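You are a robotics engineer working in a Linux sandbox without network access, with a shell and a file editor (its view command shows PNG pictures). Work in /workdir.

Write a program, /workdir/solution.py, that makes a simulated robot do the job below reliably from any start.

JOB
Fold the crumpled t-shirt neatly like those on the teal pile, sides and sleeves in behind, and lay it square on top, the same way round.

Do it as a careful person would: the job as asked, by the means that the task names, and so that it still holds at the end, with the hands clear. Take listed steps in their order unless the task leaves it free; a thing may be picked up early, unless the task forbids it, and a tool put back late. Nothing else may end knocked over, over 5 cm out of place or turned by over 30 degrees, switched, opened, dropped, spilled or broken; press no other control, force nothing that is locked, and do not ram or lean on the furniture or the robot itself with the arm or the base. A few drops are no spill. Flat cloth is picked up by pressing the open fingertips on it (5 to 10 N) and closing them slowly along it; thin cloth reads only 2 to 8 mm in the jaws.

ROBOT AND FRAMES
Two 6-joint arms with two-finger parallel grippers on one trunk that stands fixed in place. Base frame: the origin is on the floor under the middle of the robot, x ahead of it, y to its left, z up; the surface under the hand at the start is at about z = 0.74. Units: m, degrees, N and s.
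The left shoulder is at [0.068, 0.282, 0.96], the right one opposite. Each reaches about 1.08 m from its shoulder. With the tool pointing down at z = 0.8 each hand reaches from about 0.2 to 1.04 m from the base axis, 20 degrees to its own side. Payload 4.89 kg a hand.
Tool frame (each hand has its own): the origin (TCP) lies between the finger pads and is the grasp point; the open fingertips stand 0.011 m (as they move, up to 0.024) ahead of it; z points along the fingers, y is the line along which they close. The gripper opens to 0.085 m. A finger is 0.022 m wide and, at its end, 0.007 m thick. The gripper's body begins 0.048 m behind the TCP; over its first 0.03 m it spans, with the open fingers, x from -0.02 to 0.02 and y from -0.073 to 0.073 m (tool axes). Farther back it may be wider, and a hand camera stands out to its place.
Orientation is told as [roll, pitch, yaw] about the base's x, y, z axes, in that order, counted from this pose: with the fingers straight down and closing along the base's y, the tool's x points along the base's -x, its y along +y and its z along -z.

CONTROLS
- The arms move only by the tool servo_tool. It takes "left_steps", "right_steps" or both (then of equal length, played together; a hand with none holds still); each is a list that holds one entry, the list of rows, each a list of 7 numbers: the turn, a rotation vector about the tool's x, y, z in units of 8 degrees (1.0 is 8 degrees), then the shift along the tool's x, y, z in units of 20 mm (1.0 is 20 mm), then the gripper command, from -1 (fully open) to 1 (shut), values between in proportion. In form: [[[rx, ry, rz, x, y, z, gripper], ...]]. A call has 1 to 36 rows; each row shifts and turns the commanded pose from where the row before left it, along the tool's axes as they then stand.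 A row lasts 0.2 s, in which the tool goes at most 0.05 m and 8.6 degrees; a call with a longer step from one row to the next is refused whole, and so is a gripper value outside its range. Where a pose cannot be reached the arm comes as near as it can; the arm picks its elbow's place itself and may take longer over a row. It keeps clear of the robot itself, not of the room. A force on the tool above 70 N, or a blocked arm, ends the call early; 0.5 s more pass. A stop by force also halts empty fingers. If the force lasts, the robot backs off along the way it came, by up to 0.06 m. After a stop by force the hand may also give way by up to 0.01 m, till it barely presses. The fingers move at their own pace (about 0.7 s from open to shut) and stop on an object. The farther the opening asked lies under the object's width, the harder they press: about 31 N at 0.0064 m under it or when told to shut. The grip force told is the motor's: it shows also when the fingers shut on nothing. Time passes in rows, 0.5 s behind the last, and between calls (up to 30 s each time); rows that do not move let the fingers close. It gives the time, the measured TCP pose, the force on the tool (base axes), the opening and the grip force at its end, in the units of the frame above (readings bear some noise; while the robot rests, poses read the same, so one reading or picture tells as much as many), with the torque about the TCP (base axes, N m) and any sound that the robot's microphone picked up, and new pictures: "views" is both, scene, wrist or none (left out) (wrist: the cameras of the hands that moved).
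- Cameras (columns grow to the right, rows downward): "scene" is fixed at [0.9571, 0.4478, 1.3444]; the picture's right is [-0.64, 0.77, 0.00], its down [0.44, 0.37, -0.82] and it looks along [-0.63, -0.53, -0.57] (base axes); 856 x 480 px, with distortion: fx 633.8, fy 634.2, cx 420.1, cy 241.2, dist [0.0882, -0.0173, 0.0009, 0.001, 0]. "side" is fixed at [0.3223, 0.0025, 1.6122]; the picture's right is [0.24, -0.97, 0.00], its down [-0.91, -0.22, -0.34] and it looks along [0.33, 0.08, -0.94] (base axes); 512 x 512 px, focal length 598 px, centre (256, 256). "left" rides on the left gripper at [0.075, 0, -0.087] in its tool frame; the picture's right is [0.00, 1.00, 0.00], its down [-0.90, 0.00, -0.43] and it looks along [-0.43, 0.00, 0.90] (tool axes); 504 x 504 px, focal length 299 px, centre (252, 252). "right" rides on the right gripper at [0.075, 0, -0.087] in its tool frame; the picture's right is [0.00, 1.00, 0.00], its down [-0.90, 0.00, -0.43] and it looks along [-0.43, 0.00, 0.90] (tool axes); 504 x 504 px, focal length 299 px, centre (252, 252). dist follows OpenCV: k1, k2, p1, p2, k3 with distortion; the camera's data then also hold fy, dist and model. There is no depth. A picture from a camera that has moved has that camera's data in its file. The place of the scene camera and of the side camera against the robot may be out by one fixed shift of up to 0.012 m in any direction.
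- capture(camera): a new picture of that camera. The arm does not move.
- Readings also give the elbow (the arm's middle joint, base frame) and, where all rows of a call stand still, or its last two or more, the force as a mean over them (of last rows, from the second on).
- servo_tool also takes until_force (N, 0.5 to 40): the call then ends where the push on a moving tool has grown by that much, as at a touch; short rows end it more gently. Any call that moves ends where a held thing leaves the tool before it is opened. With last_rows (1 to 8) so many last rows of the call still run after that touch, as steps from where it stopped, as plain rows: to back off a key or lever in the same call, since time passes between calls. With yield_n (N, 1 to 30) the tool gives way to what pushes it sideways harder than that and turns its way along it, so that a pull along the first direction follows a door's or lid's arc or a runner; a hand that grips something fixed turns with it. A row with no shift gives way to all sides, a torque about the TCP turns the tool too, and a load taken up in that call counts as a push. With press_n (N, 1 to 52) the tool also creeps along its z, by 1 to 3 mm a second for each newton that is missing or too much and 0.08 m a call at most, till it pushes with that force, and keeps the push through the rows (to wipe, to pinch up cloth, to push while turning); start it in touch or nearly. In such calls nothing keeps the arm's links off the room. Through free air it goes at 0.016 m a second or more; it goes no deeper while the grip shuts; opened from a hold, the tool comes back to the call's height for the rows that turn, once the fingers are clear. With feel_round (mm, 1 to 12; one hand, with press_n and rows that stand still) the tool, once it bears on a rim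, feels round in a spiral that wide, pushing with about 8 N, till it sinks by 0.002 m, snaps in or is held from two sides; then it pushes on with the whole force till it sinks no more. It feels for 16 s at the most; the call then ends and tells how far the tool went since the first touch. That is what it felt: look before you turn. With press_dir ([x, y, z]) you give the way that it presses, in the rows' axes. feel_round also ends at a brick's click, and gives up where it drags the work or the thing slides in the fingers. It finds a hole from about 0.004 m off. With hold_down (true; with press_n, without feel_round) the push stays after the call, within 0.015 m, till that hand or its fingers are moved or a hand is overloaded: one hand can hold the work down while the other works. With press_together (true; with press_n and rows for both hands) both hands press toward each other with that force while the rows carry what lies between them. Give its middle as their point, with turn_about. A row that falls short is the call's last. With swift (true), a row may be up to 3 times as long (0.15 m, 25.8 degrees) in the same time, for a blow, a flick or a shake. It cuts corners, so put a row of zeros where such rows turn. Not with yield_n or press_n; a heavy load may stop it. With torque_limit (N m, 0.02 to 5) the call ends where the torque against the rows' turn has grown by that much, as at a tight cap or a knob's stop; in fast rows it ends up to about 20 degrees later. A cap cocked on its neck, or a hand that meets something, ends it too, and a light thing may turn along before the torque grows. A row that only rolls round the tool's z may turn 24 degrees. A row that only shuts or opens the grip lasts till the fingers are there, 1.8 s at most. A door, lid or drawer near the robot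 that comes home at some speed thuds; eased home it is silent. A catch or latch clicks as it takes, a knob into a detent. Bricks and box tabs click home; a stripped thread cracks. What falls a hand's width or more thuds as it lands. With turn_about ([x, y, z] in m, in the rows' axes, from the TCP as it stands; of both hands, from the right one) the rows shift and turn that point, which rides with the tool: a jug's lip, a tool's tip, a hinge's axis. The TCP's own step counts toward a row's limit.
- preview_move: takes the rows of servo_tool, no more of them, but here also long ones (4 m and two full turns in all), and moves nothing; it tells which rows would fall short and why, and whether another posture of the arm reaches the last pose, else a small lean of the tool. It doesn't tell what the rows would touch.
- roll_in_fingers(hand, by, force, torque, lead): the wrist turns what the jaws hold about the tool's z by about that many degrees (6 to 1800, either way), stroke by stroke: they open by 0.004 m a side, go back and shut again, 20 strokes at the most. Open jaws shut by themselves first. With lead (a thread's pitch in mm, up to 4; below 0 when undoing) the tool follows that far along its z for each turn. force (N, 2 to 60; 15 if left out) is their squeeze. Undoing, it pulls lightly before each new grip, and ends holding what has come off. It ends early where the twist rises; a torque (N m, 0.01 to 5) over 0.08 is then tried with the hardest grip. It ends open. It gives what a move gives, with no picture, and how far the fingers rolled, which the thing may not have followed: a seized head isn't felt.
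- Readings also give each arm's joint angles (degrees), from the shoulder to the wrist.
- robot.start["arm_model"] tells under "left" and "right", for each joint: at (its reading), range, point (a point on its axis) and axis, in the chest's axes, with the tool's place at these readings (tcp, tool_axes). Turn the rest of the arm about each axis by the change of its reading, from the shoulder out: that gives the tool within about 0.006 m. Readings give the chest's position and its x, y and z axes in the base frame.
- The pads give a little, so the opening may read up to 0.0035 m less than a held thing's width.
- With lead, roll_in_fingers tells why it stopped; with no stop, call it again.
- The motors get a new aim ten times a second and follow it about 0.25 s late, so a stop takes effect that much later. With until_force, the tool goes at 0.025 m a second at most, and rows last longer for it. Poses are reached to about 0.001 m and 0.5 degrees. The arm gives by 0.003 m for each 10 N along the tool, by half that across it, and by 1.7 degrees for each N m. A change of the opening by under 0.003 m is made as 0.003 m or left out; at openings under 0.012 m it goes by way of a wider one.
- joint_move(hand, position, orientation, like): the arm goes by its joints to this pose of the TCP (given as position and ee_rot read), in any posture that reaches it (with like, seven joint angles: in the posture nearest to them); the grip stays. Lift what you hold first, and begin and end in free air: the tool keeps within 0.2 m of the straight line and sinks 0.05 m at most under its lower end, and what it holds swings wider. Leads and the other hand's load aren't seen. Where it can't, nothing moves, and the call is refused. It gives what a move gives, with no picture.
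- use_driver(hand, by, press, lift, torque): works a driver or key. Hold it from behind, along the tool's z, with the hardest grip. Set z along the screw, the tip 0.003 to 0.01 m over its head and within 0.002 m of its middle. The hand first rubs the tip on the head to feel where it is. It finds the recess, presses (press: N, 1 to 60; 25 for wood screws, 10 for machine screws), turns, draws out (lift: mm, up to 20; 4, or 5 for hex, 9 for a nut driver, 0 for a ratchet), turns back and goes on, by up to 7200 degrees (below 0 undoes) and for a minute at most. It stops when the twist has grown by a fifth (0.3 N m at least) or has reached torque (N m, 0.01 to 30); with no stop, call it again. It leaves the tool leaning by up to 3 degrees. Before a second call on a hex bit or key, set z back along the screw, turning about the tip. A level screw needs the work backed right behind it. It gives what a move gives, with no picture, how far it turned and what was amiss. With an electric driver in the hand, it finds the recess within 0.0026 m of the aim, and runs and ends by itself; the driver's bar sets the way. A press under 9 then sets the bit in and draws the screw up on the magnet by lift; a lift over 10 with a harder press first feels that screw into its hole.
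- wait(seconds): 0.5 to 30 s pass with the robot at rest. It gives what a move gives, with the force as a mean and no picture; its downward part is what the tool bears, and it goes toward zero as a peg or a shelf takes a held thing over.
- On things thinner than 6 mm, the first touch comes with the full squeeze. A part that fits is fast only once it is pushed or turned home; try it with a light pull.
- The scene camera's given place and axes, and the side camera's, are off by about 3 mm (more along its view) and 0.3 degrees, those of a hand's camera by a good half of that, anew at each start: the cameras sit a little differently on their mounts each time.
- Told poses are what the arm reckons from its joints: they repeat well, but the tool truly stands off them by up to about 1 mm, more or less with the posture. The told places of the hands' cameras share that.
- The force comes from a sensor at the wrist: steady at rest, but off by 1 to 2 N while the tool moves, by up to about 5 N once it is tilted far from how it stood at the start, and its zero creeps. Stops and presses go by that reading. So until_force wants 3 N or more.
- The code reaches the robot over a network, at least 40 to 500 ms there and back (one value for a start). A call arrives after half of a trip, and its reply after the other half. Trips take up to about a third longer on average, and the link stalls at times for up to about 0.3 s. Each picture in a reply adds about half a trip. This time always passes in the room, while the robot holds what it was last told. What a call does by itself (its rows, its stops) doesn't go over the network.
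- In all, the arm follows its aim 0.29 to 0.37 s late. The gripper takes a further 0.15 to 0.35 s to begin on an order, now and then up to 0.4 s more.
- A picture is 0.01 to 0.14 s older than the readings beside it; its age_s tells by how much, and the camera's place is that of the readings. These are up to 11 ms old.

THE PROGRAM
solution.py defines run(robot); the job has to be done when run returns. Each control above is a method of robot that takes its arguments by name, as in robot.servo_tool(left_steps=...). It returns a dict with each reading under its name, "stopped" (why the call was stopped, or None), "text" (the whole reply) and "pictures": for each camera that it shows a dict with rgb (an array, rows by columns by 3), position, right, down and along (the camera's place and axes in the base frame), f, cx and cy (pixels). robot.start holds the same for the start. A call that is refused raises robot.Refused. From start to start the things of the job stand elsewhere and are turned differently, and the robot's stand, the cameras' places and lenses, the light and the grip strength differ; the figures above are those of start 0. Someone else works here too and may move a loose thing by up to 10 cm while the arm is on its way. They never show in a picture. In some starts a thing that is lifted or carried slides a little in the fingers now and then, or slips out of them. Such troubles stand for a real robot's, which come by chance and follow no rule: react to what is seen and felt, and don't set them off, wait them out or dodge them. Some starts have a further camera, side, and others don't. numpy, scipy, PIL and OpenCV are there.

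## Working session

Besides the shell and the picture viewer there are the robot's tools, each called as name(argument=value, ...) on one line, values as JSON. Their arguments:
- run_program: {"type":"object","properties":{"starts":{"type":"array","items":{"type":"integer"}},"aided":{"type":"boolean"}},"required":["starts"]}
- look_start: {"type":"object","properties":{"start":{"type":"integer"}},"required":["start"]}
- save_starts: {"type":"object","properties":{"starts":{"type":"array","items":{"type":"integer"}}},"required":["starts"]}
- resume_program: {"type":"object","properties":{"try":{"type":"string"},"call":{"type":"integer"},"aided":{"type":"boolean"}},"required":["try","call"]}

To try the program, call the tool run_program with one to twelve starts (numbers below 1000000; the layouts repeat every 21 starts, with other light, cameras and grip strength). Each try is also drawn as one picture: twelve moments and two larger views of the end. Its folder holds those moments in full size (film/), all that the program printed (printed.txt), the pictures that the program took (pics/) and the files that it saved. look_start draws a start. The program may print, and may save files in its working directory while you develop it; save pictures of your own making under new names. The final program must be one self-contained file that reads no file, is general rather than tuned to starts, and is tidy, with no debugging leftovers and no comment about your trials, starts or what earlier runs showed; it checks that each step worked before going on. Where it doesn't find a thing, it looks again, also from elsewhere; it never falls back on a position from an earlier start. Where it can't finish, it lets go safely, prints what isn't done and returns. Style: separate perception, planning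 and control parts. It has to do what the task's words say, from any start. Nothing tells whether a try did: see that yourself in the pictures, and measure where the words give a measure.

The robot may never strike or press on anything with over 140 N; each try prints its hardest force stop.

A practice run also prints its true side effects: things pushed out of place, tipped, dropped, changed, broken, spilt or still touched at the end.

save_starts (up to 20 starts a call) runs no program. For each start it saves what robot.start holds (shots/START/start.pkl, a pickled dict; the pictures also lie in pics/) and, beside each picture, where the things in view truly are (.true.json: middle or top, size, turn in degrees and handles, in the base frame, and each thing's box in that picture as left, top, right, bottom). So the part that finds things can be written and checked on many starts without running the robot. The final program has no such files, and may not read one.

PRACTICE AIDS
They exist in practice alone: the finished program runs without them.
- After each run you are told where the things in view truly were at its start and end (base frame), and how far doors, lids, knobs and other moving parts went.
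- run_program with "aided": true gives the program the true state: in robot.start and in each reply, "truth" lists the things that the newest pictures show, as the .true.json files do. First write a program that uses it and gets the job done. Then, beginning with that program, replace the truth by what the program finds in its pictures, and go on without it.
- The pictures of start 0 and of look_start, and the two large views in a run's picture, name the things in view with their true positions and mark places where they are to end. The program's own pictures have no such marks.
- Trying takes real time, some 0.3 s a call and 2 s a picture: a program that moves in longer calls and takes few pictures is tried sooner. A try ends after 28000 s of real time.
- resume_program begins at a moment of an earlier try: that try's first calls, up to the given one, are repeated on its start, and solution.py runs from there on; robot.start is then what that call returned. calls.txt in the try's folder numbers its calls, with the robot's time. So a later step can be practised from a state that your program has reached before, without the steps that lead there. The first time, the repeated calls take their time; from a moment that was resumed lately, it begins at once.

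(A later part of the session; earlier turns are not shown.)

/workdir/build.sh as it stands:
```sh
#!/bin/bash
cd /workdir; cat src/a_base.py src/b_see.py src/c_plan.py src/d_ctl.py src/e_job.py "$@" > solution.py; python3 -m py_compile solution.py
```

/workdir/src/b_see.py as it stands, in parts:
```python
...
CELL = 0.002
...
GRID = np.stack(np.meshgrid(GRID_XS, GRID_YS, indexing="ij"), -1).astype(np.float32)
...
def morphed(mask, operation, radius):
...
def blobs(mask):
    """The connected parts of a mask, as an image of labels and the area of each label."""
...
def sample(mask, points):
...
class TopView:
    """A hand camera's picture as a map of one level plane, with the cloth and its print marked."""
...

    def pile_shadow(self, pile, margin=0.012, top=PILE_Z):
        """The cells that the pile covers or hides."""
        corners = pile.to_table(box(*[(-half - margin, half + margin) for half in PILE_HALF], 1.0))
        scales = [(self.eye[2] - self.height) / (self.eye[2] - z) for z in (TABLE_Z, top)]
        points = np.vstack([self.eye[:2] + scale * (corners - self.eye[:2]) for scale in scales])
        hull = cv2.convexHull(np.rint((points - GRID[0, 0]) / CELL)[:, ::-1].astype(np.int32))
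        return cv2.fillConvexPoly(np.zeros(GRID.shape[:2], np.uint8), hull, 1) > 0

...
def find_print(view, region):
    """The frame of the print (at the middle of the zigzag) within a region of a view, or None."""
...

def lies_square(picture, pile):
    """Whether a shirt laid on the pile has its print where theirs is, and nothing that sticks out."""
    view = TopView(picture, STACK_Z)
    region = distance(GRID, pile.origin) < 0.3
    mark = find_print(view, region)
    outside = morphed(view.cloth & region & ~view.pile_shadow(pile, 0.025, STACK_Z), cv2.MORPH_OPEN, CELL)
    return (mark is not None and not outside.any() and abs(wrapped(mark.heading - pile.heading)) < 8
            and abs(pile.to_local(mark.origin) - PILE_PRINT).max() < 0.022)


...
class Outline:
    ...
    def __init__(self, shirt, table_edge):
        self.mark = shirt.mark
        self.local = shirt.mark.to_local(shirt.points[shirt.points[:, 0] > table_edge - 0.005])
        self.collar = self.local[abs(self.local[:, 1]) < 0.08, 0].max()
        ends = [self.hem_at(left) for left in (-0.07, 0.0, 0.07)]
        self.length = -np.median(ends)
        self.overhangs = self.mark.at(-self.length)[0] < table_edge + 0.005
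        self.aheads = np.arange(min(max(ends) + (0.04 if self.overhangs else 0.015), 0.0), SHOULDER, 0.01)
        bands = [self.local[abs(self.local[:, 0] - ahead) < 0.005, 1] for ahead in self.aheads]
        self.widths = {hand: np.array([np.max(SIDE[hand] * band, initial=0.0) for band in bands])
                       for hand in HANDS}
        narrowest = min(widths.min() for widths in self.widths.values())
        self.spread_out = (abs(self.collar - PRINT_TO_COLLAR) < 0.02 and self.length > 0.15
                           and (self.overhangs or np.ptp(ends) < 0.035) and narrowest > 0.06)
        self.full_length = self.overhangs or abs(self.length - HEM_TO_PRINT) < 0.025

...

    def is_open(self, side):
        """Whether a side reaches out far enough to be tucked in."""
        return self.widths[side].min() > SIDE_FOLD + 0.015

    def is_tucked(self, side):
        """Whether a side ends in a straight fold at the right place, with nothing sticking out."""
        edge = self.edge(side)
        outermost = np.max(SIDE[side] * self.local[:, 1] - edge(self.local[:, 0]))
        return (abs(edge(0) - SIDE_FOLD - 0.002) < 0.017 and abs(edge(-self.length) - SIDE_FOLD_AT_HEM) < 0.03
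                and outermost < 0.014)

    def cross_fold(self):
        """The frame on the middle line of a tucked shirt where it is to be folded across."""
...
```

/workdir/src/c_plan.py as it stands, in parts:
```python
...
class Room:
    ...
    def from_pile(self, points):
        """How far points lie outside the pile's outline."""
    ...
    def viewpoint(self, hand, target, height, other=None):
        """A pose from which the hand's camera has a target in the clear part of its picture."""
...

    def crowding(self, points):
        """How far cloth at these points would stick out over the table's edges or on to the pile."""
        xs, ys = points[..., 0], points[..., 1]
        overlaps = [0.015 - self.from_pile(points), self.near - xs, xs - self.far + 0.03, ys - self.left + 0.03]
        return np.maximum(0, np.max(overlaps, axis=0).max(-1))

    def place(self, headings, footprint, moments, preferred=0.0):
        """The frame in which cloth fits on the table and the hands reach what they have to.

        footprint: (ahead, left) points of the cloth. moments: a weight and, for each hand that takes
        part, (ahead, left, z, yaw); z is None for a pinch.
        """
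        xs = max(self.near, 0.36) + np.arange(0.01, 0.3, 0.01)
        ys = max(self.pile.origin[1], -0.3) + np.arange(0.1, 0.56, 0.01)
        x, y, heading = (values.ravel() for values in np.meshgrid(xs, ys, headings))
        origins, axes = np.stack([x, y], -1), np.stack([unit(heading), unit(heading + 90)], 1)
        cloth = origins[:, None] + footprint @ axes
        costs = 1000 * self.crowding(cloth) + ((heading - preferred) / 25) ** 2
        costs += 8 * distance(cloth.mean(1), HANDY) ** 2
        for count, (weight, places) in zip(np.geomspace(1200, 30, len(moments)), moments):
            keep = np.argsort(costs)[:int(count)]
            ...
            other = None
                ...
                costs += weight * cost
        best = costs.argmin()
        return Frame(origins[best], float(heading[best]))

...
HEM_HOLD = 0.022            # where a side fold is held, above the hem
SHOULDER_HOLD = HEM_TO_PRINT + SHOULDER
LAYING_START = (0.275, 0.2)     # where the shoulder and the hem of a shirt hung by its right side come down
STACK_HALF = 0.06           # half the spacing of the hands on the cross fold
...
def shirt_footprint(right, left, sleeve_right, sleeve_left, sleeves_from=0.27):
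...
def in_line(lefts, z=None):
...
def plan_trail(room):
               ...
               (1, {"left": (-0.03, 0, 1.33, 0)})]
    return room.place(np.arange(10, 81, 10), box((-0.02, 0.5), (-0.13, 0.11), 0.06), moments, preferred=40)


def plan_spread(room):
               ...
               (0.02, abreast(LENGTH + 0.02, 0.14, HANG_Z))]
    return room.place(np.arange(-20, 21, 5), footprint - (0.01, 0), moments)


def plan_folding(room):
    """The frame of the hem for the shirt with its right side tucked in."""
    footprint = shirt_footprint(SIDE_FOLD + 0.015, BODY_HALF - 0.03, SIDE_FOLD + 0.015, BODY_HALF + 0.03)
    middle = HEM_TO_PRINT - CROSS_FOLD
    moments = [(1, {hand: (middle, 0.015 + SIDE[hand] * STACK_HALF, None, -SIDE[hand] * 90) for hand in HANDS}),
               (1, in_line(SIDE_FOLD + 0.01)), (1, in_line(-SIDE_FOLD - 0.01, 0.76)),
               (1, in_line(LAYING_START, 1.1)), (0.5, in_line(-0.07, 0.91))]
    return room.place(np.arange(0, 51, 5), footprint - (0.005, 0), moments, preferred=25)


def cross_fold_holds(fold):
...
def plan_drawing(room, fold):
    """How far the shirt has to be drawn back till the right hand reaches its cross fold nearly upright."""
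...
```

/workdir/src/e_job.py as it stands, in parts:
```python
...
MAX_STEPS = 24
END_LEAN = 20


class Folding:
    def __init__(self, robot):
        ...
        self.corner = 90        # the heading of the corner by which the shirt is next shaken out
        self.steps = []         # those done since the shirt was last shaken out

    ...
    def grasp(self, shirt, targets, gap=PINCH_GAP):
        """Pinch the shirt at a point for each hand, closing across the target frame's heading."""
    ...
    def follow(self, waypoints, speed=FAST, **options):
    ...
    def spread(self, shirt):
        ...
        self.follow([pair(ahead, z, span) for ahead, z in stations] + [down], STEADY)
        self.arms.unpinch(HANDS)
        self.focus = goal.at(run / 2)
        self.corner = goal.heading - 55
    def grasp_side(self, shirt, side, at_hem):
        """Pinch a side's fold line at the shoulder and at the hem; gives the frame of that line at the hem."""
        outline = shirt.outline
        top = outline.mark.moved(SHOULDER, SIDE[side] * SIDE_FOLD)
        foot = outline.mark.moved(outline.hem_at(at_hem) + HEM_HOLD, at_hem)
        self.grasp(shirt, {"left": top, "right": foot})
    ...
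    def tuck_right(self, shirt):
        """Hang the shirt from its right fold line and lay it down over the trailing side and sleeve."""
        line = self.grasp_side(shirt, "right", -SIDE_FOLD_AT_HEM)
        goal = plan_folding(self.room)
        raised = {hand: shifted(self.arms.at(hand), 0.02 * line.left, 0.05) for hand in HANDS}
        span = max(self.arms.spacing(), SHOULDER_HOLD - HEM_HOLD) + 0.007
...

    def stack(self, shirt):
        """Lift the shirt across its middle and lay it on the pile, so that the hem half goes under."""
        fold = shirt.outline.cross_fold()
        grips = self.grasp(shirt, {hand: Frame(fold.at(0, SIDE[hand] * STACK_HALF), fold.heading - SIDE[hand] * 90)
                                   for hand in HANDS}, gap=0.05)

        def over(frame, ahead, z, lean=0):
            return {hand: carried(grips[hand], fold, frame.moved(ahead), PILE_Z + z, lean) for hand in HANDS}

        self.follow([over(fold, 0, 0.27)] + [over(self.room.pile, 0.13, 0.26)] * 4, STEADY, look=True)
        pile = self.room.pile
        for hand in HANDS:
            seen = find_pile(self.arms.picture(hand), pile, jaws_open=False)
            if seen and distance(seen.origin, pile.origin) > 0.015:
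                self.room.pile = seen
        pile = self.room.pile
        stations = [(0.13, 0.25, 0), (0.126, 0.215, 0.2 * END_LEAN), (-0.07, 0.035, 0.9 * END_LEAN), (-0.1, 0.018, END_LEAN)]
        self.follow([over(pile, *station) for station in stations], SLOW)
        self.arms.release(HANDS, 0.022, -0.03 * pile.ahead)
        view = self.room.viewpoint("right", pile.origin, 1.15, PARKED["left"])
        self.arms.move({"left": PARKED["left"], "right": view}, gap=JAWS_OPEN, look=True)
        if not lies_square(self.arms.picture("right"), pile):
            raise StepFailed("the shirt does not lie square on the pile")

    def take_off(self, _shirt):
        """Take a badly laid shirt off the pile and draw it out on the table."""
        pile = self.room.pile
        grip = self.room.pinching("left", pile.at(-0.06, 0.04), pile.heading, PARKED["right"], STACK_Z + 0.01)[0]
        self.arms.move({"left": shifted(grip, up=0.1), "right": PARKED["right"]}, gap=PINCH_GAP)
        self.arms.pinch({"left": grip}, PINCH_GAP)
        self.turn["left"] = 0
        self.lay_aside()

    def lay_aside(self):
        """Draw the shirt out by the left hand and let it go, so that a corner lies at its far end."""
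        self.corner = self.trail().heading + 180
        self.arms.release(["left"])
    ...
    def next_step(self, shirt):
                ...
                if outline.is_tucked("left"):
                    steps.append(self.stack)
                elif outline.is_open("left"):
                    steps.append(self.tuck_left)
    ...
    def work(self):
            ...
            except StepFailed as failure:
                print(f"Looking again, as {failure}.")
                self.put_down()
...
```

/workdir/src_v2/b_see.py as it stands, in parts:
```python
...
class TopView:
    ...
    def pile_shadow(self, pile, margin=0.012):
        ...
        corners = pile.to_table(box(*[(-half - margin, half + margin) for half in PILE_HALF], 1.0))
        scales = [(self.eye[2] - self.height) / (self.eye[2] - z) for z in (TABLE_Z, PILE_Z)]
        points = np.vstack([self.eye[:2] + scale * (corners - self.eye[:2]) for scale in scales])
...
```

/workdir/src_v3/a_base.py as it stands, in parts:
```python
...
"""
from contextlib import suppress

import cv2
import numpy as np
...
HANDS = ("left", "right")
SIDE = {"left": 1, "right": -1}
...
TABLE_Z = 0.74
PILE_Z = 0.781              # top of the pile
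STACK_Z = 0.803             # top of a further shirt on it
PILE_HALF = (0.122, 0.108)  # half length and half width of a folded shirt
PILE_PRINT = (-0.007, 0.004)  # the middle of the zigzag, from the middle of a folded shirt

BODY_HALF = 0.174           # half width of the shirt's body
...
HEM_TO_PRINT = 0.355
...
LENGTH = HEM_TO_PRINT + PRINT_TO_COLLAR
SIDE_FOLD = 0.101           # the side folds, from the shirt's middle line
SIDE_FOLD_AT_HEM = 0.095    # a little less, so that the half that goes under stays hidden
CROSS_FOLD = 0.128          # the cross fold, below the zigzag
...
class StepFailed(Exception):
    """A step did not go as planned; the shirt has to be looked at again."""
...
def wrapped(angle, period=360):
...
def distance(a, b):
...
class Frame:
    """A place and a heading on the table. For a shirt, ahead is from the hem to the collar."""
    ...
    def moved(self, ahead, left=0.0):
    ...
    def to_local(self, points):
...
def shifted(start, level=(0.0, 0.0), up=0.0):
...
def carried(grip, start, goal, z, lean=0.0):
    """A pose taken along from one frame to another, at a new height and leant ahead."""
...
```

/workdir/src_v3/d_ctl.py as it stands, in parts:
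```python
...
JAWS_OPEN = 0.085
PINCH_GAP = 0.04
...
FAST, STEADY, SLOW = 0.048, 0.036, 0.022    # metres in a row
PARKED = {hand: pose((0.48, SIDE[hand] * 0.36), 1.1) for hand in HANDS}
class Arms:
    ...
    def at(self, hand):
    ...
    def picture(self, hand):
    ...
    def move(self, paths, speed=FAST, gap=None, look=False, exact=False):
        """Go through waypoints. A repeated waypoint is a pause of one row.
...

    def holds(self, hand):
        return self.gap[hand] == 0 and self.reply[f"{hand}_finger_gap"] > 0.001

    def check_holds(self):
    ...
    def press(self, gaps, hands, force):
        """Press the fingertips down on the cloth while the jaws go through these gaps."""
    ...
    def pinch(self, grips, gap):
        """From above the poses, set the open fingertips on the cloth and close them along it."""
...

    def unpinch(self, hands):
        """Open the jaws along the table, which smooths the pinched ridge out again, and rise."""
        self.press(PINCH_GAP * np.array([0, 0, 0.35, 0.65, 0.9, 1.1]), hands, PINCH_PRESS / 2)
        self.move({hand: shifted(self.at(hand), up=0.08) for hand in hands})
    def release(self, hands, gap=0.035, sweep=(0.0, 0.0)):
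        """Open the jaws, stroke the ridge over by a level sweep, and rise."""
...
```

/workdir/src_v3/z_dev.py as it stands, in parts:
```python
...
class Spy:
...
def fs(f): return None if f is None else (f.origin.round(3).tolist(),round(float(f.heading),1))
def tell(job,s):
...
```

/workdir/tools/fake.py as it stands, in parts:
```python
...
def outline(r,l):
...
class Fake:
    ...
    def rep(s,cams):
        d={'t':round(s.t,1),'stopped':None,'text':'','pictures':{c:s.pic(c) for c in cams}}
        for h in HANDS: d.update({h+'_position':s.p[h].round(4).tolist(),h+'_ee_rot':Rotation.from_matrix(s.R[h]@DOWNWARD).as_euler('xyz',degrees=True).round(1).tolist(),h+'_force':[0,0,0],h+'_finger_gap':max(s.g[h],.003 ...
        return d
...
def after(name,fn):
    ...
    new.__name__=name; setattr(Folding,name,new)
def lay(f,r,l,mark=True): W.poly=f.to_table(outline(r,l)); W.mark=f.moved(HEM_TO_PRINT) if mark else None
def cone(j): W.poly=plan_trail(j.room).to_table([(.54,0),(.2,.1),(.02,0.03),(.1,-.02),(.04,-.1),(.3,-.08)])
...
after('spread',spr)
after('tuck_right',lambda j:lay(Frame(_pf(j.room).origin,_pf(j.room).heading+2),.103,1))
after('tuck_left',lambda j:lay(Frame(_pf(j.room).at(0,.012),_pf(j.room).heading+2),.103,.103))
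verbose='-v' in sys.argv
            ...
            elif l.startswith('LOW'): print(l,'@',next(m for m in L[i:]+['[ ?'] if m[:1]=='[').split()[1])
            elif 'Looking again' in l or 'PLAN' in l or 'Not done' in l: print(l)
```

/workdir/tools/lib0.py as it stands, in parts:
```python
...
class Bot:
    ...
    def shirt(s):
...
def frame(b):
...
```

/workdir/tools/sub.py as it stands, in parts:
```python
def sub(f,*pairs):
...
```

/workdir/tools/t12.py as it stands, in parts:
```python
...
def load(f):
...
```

View /workdir/view/a.jpg

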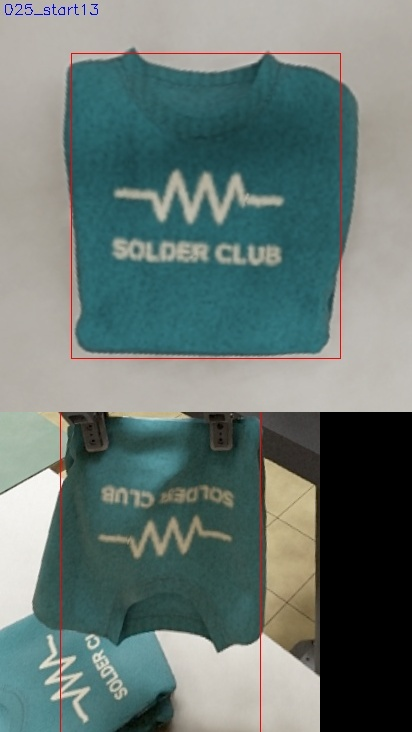

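```bash
cd /workdir; python3 - <<'E'
import sys; sys.path.insert(0,'tools')
from sub import sub
sub('src/a_base.py','''PILE_PRINT = (-0.007, 0.004)  # the middle of the zigzag, from the middle of a folded shirt
''','''PILE_PRINT = (-0.007, 0.004)    # the middle of the zigzag, from the middle of a folded shirt
''','''SIDE_FOLD = 0.101  ''','''SIDE_FOLD = 0.099  ''')
sub('src/b_see.py','''        self.mark = shirt.mark
        self.local = shirt.mark.to_local(''','''        self.mark = shirt.mark.moved(0, -PILE_PRINT[1])
        self.local = self.mark.to_local(''',
'''abs(edge(0) - SIDE_FOLD - 0.002) < 0.017''','''abs(edge(0) - SIDE_FOLD) < 0.015''',
'''    def is_open(self, side):
''','''    def hem_width(self, side):
        """How far from the middle line a side's edge lies at the hem."""
        return self.widths[side][:4].mean()

    def is_open(self, side):
''',
'''def lies_square(picture, pile):
    """Whether a shirt laid on the pile has its print where theirs is, and nothing that sticks out."""
    view = TopView(picture, STACK_Z)
    region = distance(GRID, pile.origin) < 0.3
    mark = find_print(view, region)
    outside = morphed(view.cloth & region & ~view.pile_shadow(pile, 0.025, STACK_Z), cv2.MORPH_OPEN, CELL)
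    return (mark is not None and not outside.any() and abs(wrapped(mark.heading - pile.heading)) < 8
            and abs(pile.to_local(mark.origin) - PILE_PRINT).max() < 0.022)
''','''def stack_fault(picture, pile):
    """What is wrong with a shirt that has been laid on the pile, or None."""
    view = TopView(picture, STACK_Z)
    labels, _ = blobs(morphed(view.cloth, cv2.MORPH_OPEN, CELL))
    mask = view.cloth & (labels == sample(labels, pile.origin))
    mark = find_print(view, mask)
    if mark is None or abs(wrapped(mark.heading - pile.heading)) > 7:
        return "its print does not lie straight on top"
    local = pile.to_local(GRID[mask])
    low, high = local.min(0), local.max(0)
    if abs(high - low - np.multiply(2, PILE_HALF)).max() > 0.021:
        return "its size is not the pile's"
    if max(abs(high - PILE_HALF).max(), abs(low + PILE_HALF).max()) > 0.02:
        return "its edges are not over the pile's"
    if (abs(pile.to_local(mark.origin) - (low + high) / 2 - PILE_PRINT) > (0.028, 0.014)).any():
        return "its collar is not in the middle"
    for axis, way in ((0, -1), (1, -1), (1, 1)):
        edge = [np.max(way * local[abs(local[:, 1 - axis] - along) < 0.005, axis], initial=0.0)
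                for along in np.arange(low[1 - axis], high[1 - axis], 0.01)]
        if max(edge) - np.median(edge) > 0.014:
            return "something sticks out"
    return None
''',
'''    def pile_shadow(self, pile, margin=0.012, top=PILE_Z):''','''    def pile_shadow(self, pile):''',
'''(-half - margin, half + margin)''','''(-half - 0.012, half + 0.012)''','for z in (TABLE_Z, top)]','for z in (TABLE_Z, PILE_Z)]')
sub('src/c_plan.py','''        overlaps = [0.015 - self.from_pile(points), self.near - xs, xs - self.far + 0.03, ys - self.left + 0.03]
        return np.maximum(0, np.max(overlaps, axis=0).max(-1))

    def place(self, headings, footprint, moments, preferred=0.0):
        """The frame in which cloth fits on the table and the hands reach what they have to.

        footprint: (ahead, left) points of the cloth. moments: a weight and, for each hand that takes
        part, (ahead, left, z, yaw); z is None for a pinch.
        """''','''        overlaps = [0.015 - self.from_pile(points), 0.003 - self.from_pile(points - drawn_back),
                    self.near - xs, xs - self.far + 0.03, ys - self.left + 0.03]
        return np.maximum(0, np.max(overlaps, axis=0).max(-1))

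    def place(self, headings, footprint, moments, preferred=0.0, draw=0.0):
        """The frame in which cloth fits on the table and the hands reach what they have to, and its cost.

        footprint: (ahead, left) points of the cloth. moments: a weight and, for each hand that takes
        part, (ahead, left, z, yaw); z is None for a pinch. draw: how far the cloth is later drawn back.
        """''','def crowding(self, points):','def crowding(self, points, drawn_back):',
'self.crowding(cloth)','self.crowding(cloth, draw * axes[:, :1])',
'return Frame(origins[best], float(heading[best]))','return Frame(origins[best], float(heading[best])), costs[best]',
'moments, preferred=40)','moments, preferred=40)[0]','footprint - (0.01, 0), moments)','footprint - (0.01, 0), moments)[0]',
'''def plan_folding(room):
    """The frame of the hem for the shirt with its right side tucked in."""
    footprint = shirt_footprint(SIDE_FOLD + 0.015, BODY_HALF - 0.03, SIDE_FOLD + 0.015, BODY_HALF + 0.03)
    middle = HEM_TO_PRINT - CROSS_FOLD
    moments = [(1, {hand: (middle, 0.015 + SIDE[hand] * STACK_HALF, None, -SIDE[hand] * 90) for hand in HANDS}),
               (1, in_line(SIDE_FOLD + 0.01)), (1, in_line(-SIDE_FOLD - 0.01, 0.76)),
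               (1, in_line(LAYING_START, 1.1)), (0.5, in_line(-0.07, 0.91))]
    return room.place(np.arange(0, 51, 5), footprint - (0.005, 0), moments, preferred=25)
''','''def plan_folding(room, preferred):
    """The frame of the hem for the shirt with its right side tucked in."""
    footprint = shirt_footprint(SIDE_FOLD + 0.015, BODY_HALF - 0.03, SIDE_FOLD + 0.015, BODY_HALF + 0.03)
    plans = []
    for draw in (0.0, 0.09, 0.18):
        middle = HEM_TO_PRINT - CROSS_FOLD - draw
        moments = [(2, {hand: (middle, 0.015 + SIDE[hand] * STACK_HALF, None, -SIDE[hand] * 90) for hand in HANDS}),
                   (1, in_line(SIDE_FOLD + 0.01)), (1, in_line(-SIDE_FOLD - 0.01, 0.76)),
                   (1, in_line(LAYING_START, 1.1)), (0.5, in_line(-0.07, 0.91))]
        hem, cost = room.place(np.arange(15, 51, 5), footprint - (0.005, 0), moments, preferred, draw)
        plans.append((cost + 4 * draw, draw, hem))
    return min(plans)[-1]
''',
'''SHOULDER_HOLD = HEM''','''SIDE_HOLD = {"right": 0.091, "left": 0.104}     # where a side is held so that it folds at SIDE_FOLD
SHOULDER_HOLD = HEM''')
sub('src/d_ctl.py','''    def unpinch(self, hands):''','''    def unpinch(self, hands, gap):''','self.press(PINCH_GAP * np.array([0, 0, 0.35, 0.65, 0.9, 1.1])','self.press(gap * np.array([0, 0, 0.3, 0.6, 0.8, 1])',
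'''    def holds(self, hand):
        return self.gap[hand] == 0 and self.reply[f"{hand}_finger_gap"] > 0.001
''','''    def holds(self, hand, thickness=0.001):
        return self.gap[hand] == 0 and self.reply[f"{hand}_finger_gap"] > thickness
''')
s=open('src/e_job.py').read()
a=s.index('    def stack(self, shirt):'); b=s.index('    def take_off(')
s=s[:a]+'''    def stack(self, shirt):
        """Lift the shirt across its middle and lay it on the pile, so that the hem half goes under.

        The pinch is deep and takes the tucked sides with it, which keeps them from falling open.
        """
        fold = shirt.outline.cross_fold()
        grips = self.grasp(shirt, cross_fold_holds(fold), DEEP_PINCH_GAP)
        if not all(self.arms.holds(hand, WITH_TUCKED_SIDE) for hand in HANDS):
            self.arms.unpinch(HANDS, DEEP_PINCH_GAP)
            raise StepFailed("a pinch missed the tucked side")
        taut = {hand: shifted(grip, SIDE[hand] * 0.003 * fold.left) for hand, grip in grips.items()}

        def over(frame, ahead, z, lean=0):
            return {hand: carried(taut[hand], fold, frame.moved(ahead), PILE_Z + z, lean) for hand in HANDS}

        peel = [over(fold, *station) for station in ((0.005, -0.01), (0.15, 0.15), (0.15, 0.25))]
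        self.follow(peel + [over(self.room.pile, 0.13, 0.255)] * 3, STEADY, look=True)
        for hand in HANDS:
            seen = find_pile(self.arms.picture(hand), self.room.pile, jaws_open=False)
            if seen and distance(seen.origin, self.room.pile.origin) > 0.015:
                self.room.pile = seen
        pile = self.room.pile
        stations = [(0.13, 0.24, 0), (0.126, 0.205, 8), (-0.06, 0.04, 36), (-0.09, 0.02, 40)]
        self.follow([over(pile, *station) for station in stations], SLOW)
        self.arms.release(HANDS, 0.022, -0.03 * pile.ahead)
        self.inspect()

    def inspect(self):
        """Look at the pile from above and judge the shirt on it."""
        view = self.room.viewpoint("right", self.room.pile.origin, 1.15, PARKED["left"])
        self.arms.move({"left": PARKED["left"], "right": view}, gap=JAWS_OPEN, look=True)
        fault = stack_fault(self.arms.picture("right"), self.room.pile)
        if fault:
            raise StepFailed(f"the shirt is on the pile, but {fault}")

'''+s[b:]
open('src/e_job.py','w').write(s)
sub('src/e_job.py','END_LEAN = 20\n','''DEEP_PINCH_GAP = 0.08
WITH_TUCKED_SIDE = 0.005    # the least that the jaws read with both the body and a tucked side in them
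FOLDING_HEADINGS = (30, 45, 20)     # tried in turn
''','self.arms.unpinch(HANDS)\n','self.arms.unpinch(HANDS, 1.1 * PINCH_GAP)\n',
'SIDE[side] * SIDE_FOLD)\n','SIDE[side] * SIDE_HOLD[side])\n',
'''        line = self.grasp_side(shirt, "right", -SIDE_FOLD_AT_HEM)
        goal = plan_folding(self.room)
''','''        hem_middle = (shirt.outline.hem_width("left") - shirt.outline.hem_width("right")) / 2
        line = self.grasp_side(shirt, "right", hem_middle - SIDE_FOLD_AT_HEM)
        goal = plan_folding(self.room, next(self.headings))
''','''        outline = shirt.outline
        line = self.grasp_side(shirt, "left", 2 * SIDE_FOLD_AT_HEM - outline.edge("right")(-outline.length))
''','''        line = self.grasp_side(shirt, "left", 2 * SIDE_FOLD_AT_HEM - shirt.outline.hem_width("right"))
''','''        self.steps = []         # those''','''        self.headings = cycle(FOLDING_HEADINGS)
        self.steps = []         # those''',
'''                    steps.append(self.stack)
''','''                    too_far = plan_drawing(self.room, outline.cross_fold()) > 0.015
                    steps.append(self.draw_nearer if too_far else self.stack)
''','''print(f"Looking again, as {failure}.")''','''print(f"A step did not work: {failure}.")''')
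sub('src/a_base.py','from contextlib import suppress\n','from contextlib import suppress\nfrom itertools import cycle\n')
E
cat > tools/r1.py <<'E'
_look=Folding.look; _next=Folding.next_step; _pf=plan_folding; _fp=find_pile; _sf=stack_fault; _run=run; _pd=plan_drawing
def look(self):
    s=_look(self); r=self.room
    if not self.steps: print('ROOM %.3f %.3f %.3f'%(r.near,r.far,r.left))
    return tell(self,s) if s.found else s
def next_step(self,s):
    step=_next(self,s); print('STEP',step.__name__,'draw %.2f'%_pd(self.room,s.outline.cross_fold()) if step==self.draw_nearer else ''); return step
Folding.look=look; Folding.next_step=next_step
LAST=[None]
def plan_folding(room,preferred):
    f=LAST[0]=_pf(room,preferred); print('PLAN',fs(f)); return f
def find_pile(p,near=None,jaws_open=True):
    f=_fp(p,near,jaws_open)
    if not jaws_open: print('HOVER',fs(f))
    return f
def stack_fault(picture,pile):
    v=TopView(picture,STACK_Z); reg=distance(GRID,pile.origin)<0.3; m=find_print(v,reg); L=pile.to_local(GRID[v.cloth&reg]); fault=_sf(picture,pile)
    W=[L[abs(L[:,0]-a)<0.004,1] for a in (-0.1,-0.05,0,0.05,0.085)]
    print('INSPECT',fault is None,'pile',fs(pile),'print',None if m is None else ((pile.to_local(m.origin)-PILE_PRINT).round(3).tolist(),round(m.heading-pile.heading,1)),'extent',L.min(0).round(3),L.max(0).round(3),fault)
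    print('WIDTHS',[(round(float(w.max()),3),round(float(w.min()),3),round(float(np.ptp(w)),3)) for w in W if len(w)])
    return None if KEEP else fault
KEEP=True; MAX_STEPS=8
def run(robot):
    _run(Spy(robot)); print('.'*1500)
E
python3 - <<'E'
import sys; sys.path.insert(0,'/workdir/tools')
from sub import sub
sub('/workdir/tools/fake.py',"after('tuck_right',lambda j:lay(Frame(_pf(j.room).origin,_pf(j.room).heading+2),.103,1))","after('tuck_right',lambda j:lay(Frame(LAST[0].origin,LAST[0].heading+3),.099,1))",
"after('tuck_left',lambda j:lay(Frame(_pf(j.room).at(0,.012),_pf(j.room).heading+2),.103,.103))","""after('tuck_left',lambda j:lay(Frame(LAST[0].at(0,.012),LAST[0].heading+2),.099,.099))
_dn=Folding.draw_nearer
def draw_nearer(self,shirt):
    f=shirt.outline.cross_fold(); d=(plan_drawing(self.room,f)+.015)*f.ahead; _dn(self,shirt); W.poly=W.poly-d; W.poly[:,0]=np.maximum(W.poly[:,0],W.room.near-0.003); W.mark=Frame(W.mark.origin-d,W.mark.heading)
Folding.draw_nearer=draw_nearer""","W.mark=f.moved(HEM_TO_PRINT) if","W.mark=f.moved(HEM_TO_PRINT,.004) if","max(s.g[h],.003)","max(s.g[h],.007)",
"elif 'Looking again' in l or 'PLAN' in l","elif 'did not work' in l or 'draw ' in l or 'PLAN' in l")
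E
./build.sh src/z_dev.py tools/r1.py
cat > tools/t16.py <<'E'
exec(open('solution.py').read())
import json,glob,re,sys
def pic(f):
    c=json.load(open(f+'.json')); c={k:(np.array(v) if isinstance(v,list) else v) for k,v in c.items()}; c['rgb']=cv2.imread(f+'.png')[...,::-1]; return c
for d in sys.argv[1:]:
    T=open(f'runs/{d}/printed.txt').read(); m=re.findall(r'INSPECT \w+ pile \(\[(.*?)\], (.*?)\)',T)
    if m: print(d,_sf(pic(sorted(glob.glob(f'runs/{d}/pics/*_right.png'))[-1][:-4]),Frame(eval(m[-1][0]),float(m[-1][1]))))
E
python3 tools/t16.py 017_start{2,4,8,13} 018_start13 019_start4 020_start4 021_start13 022_start13 023_start13 024_start4 025_start13
(python3 tools/fake.py 17 4 6 8 13 1 12 14 16 3 > /tmp/f1.txt 2>&1 &  python3 tools/fake.py 0 2 5 7 9 10 11 15 18 19 > /tmp/f2.txt 2>&1; wait); cat /tmp/f1.txt /tmp/f2.txt | cut -c1-200
```

```text
017_start2 None
017_start4 something sticks out
017_start8 its size is not the pile's
017_start13 its size is not the pile's
018_start13 something sticks out
019_start4 something sticks out
020_start4 None
021_start13 its size is not the pile's
022_start13 its size is not the pile's
023_start13 its size is not the pile's
024_start4 None
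025_start13 None
== layout 17 t 224
PLAN ([0.598, 0.29], 25.0)
STEP draw_nearer draw 0.17
PLAN ([0.598, 0.29], 25.0)
Not done: the t-shirt does not lie folded on the pile.
== layout 4 t 152
PLAN ([0.598, 0.21], 25.0)
STEP draw_nearer draw 0.11
== layout 6 t 222
PLAN ([0.568, 0.24], 35.0)
STEP draw_nearer draw 0.13
PLAN ([0.568, 0.24], 35.0)
Not done: the t-shirt does not lie folded on the pile.
== layout 8 t 220
PLAN ([0.668, 0.139], 35.0)
STEP draw_nearer draw 0.14
PLAN ([0.668, 0.139], 35.0)
Not done: the t-shirt does not lie folded on the pile.
== layout 13 t 154
PLAN ([0.488, 0.24], 25.0)
STEP draw_nearer draw 0.06
== layout 1 t 221
PLAN ([0.598, 0.16], 25.0)
STEP draw_nearer draw 0.08
PLAN ([0.608, 0.16], 30.0)
Not done: the t-shirt does not lie folded on the pile.
== layout 12 t 139
PLAN ([0.548, 0.089], 25.0)
== layout 14 t 153
PLAN ([0.618, 0.08], 30.0)
STEP draw_nearer draw 0.06
== layout 16 t 152
PLAN ([0.558, 0.169], 25.0)
STEP draw_nearer draw 0.06
== layout 3 t 153
PLAN ([0.498, 0.181], 25.0)
STEP draw_nearer draw 0.02
== layout 0 t 138
PLAN ([0.448, 0.001], 25.0)
== layout 2 t 141
PLAN ([0.454, -0.07], 30.0)
== layout 5 t 143
PLAN ([0.444, -0.05], 25.0)
== layout 7 t 142
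PLAN ([0.508, -0.07], 30.0)
== layout 9 t 139
PLAN ([0.444, 0.03], 25.0)
== layout 10 t 139
PLAN ([0.508, 0.131], 25.0)
== layout 11 t 140
PLAN ([0.454, -0.07], 30.0)
== layout 15 t 139
PLAN ([0.454, -0.051], 30.0)
== layout 18 t 141
PLAN ([0.454, -0.07], 30.0)
== layout 19 t 140
PLAN ([0.458, -0.07], 30.0)
```

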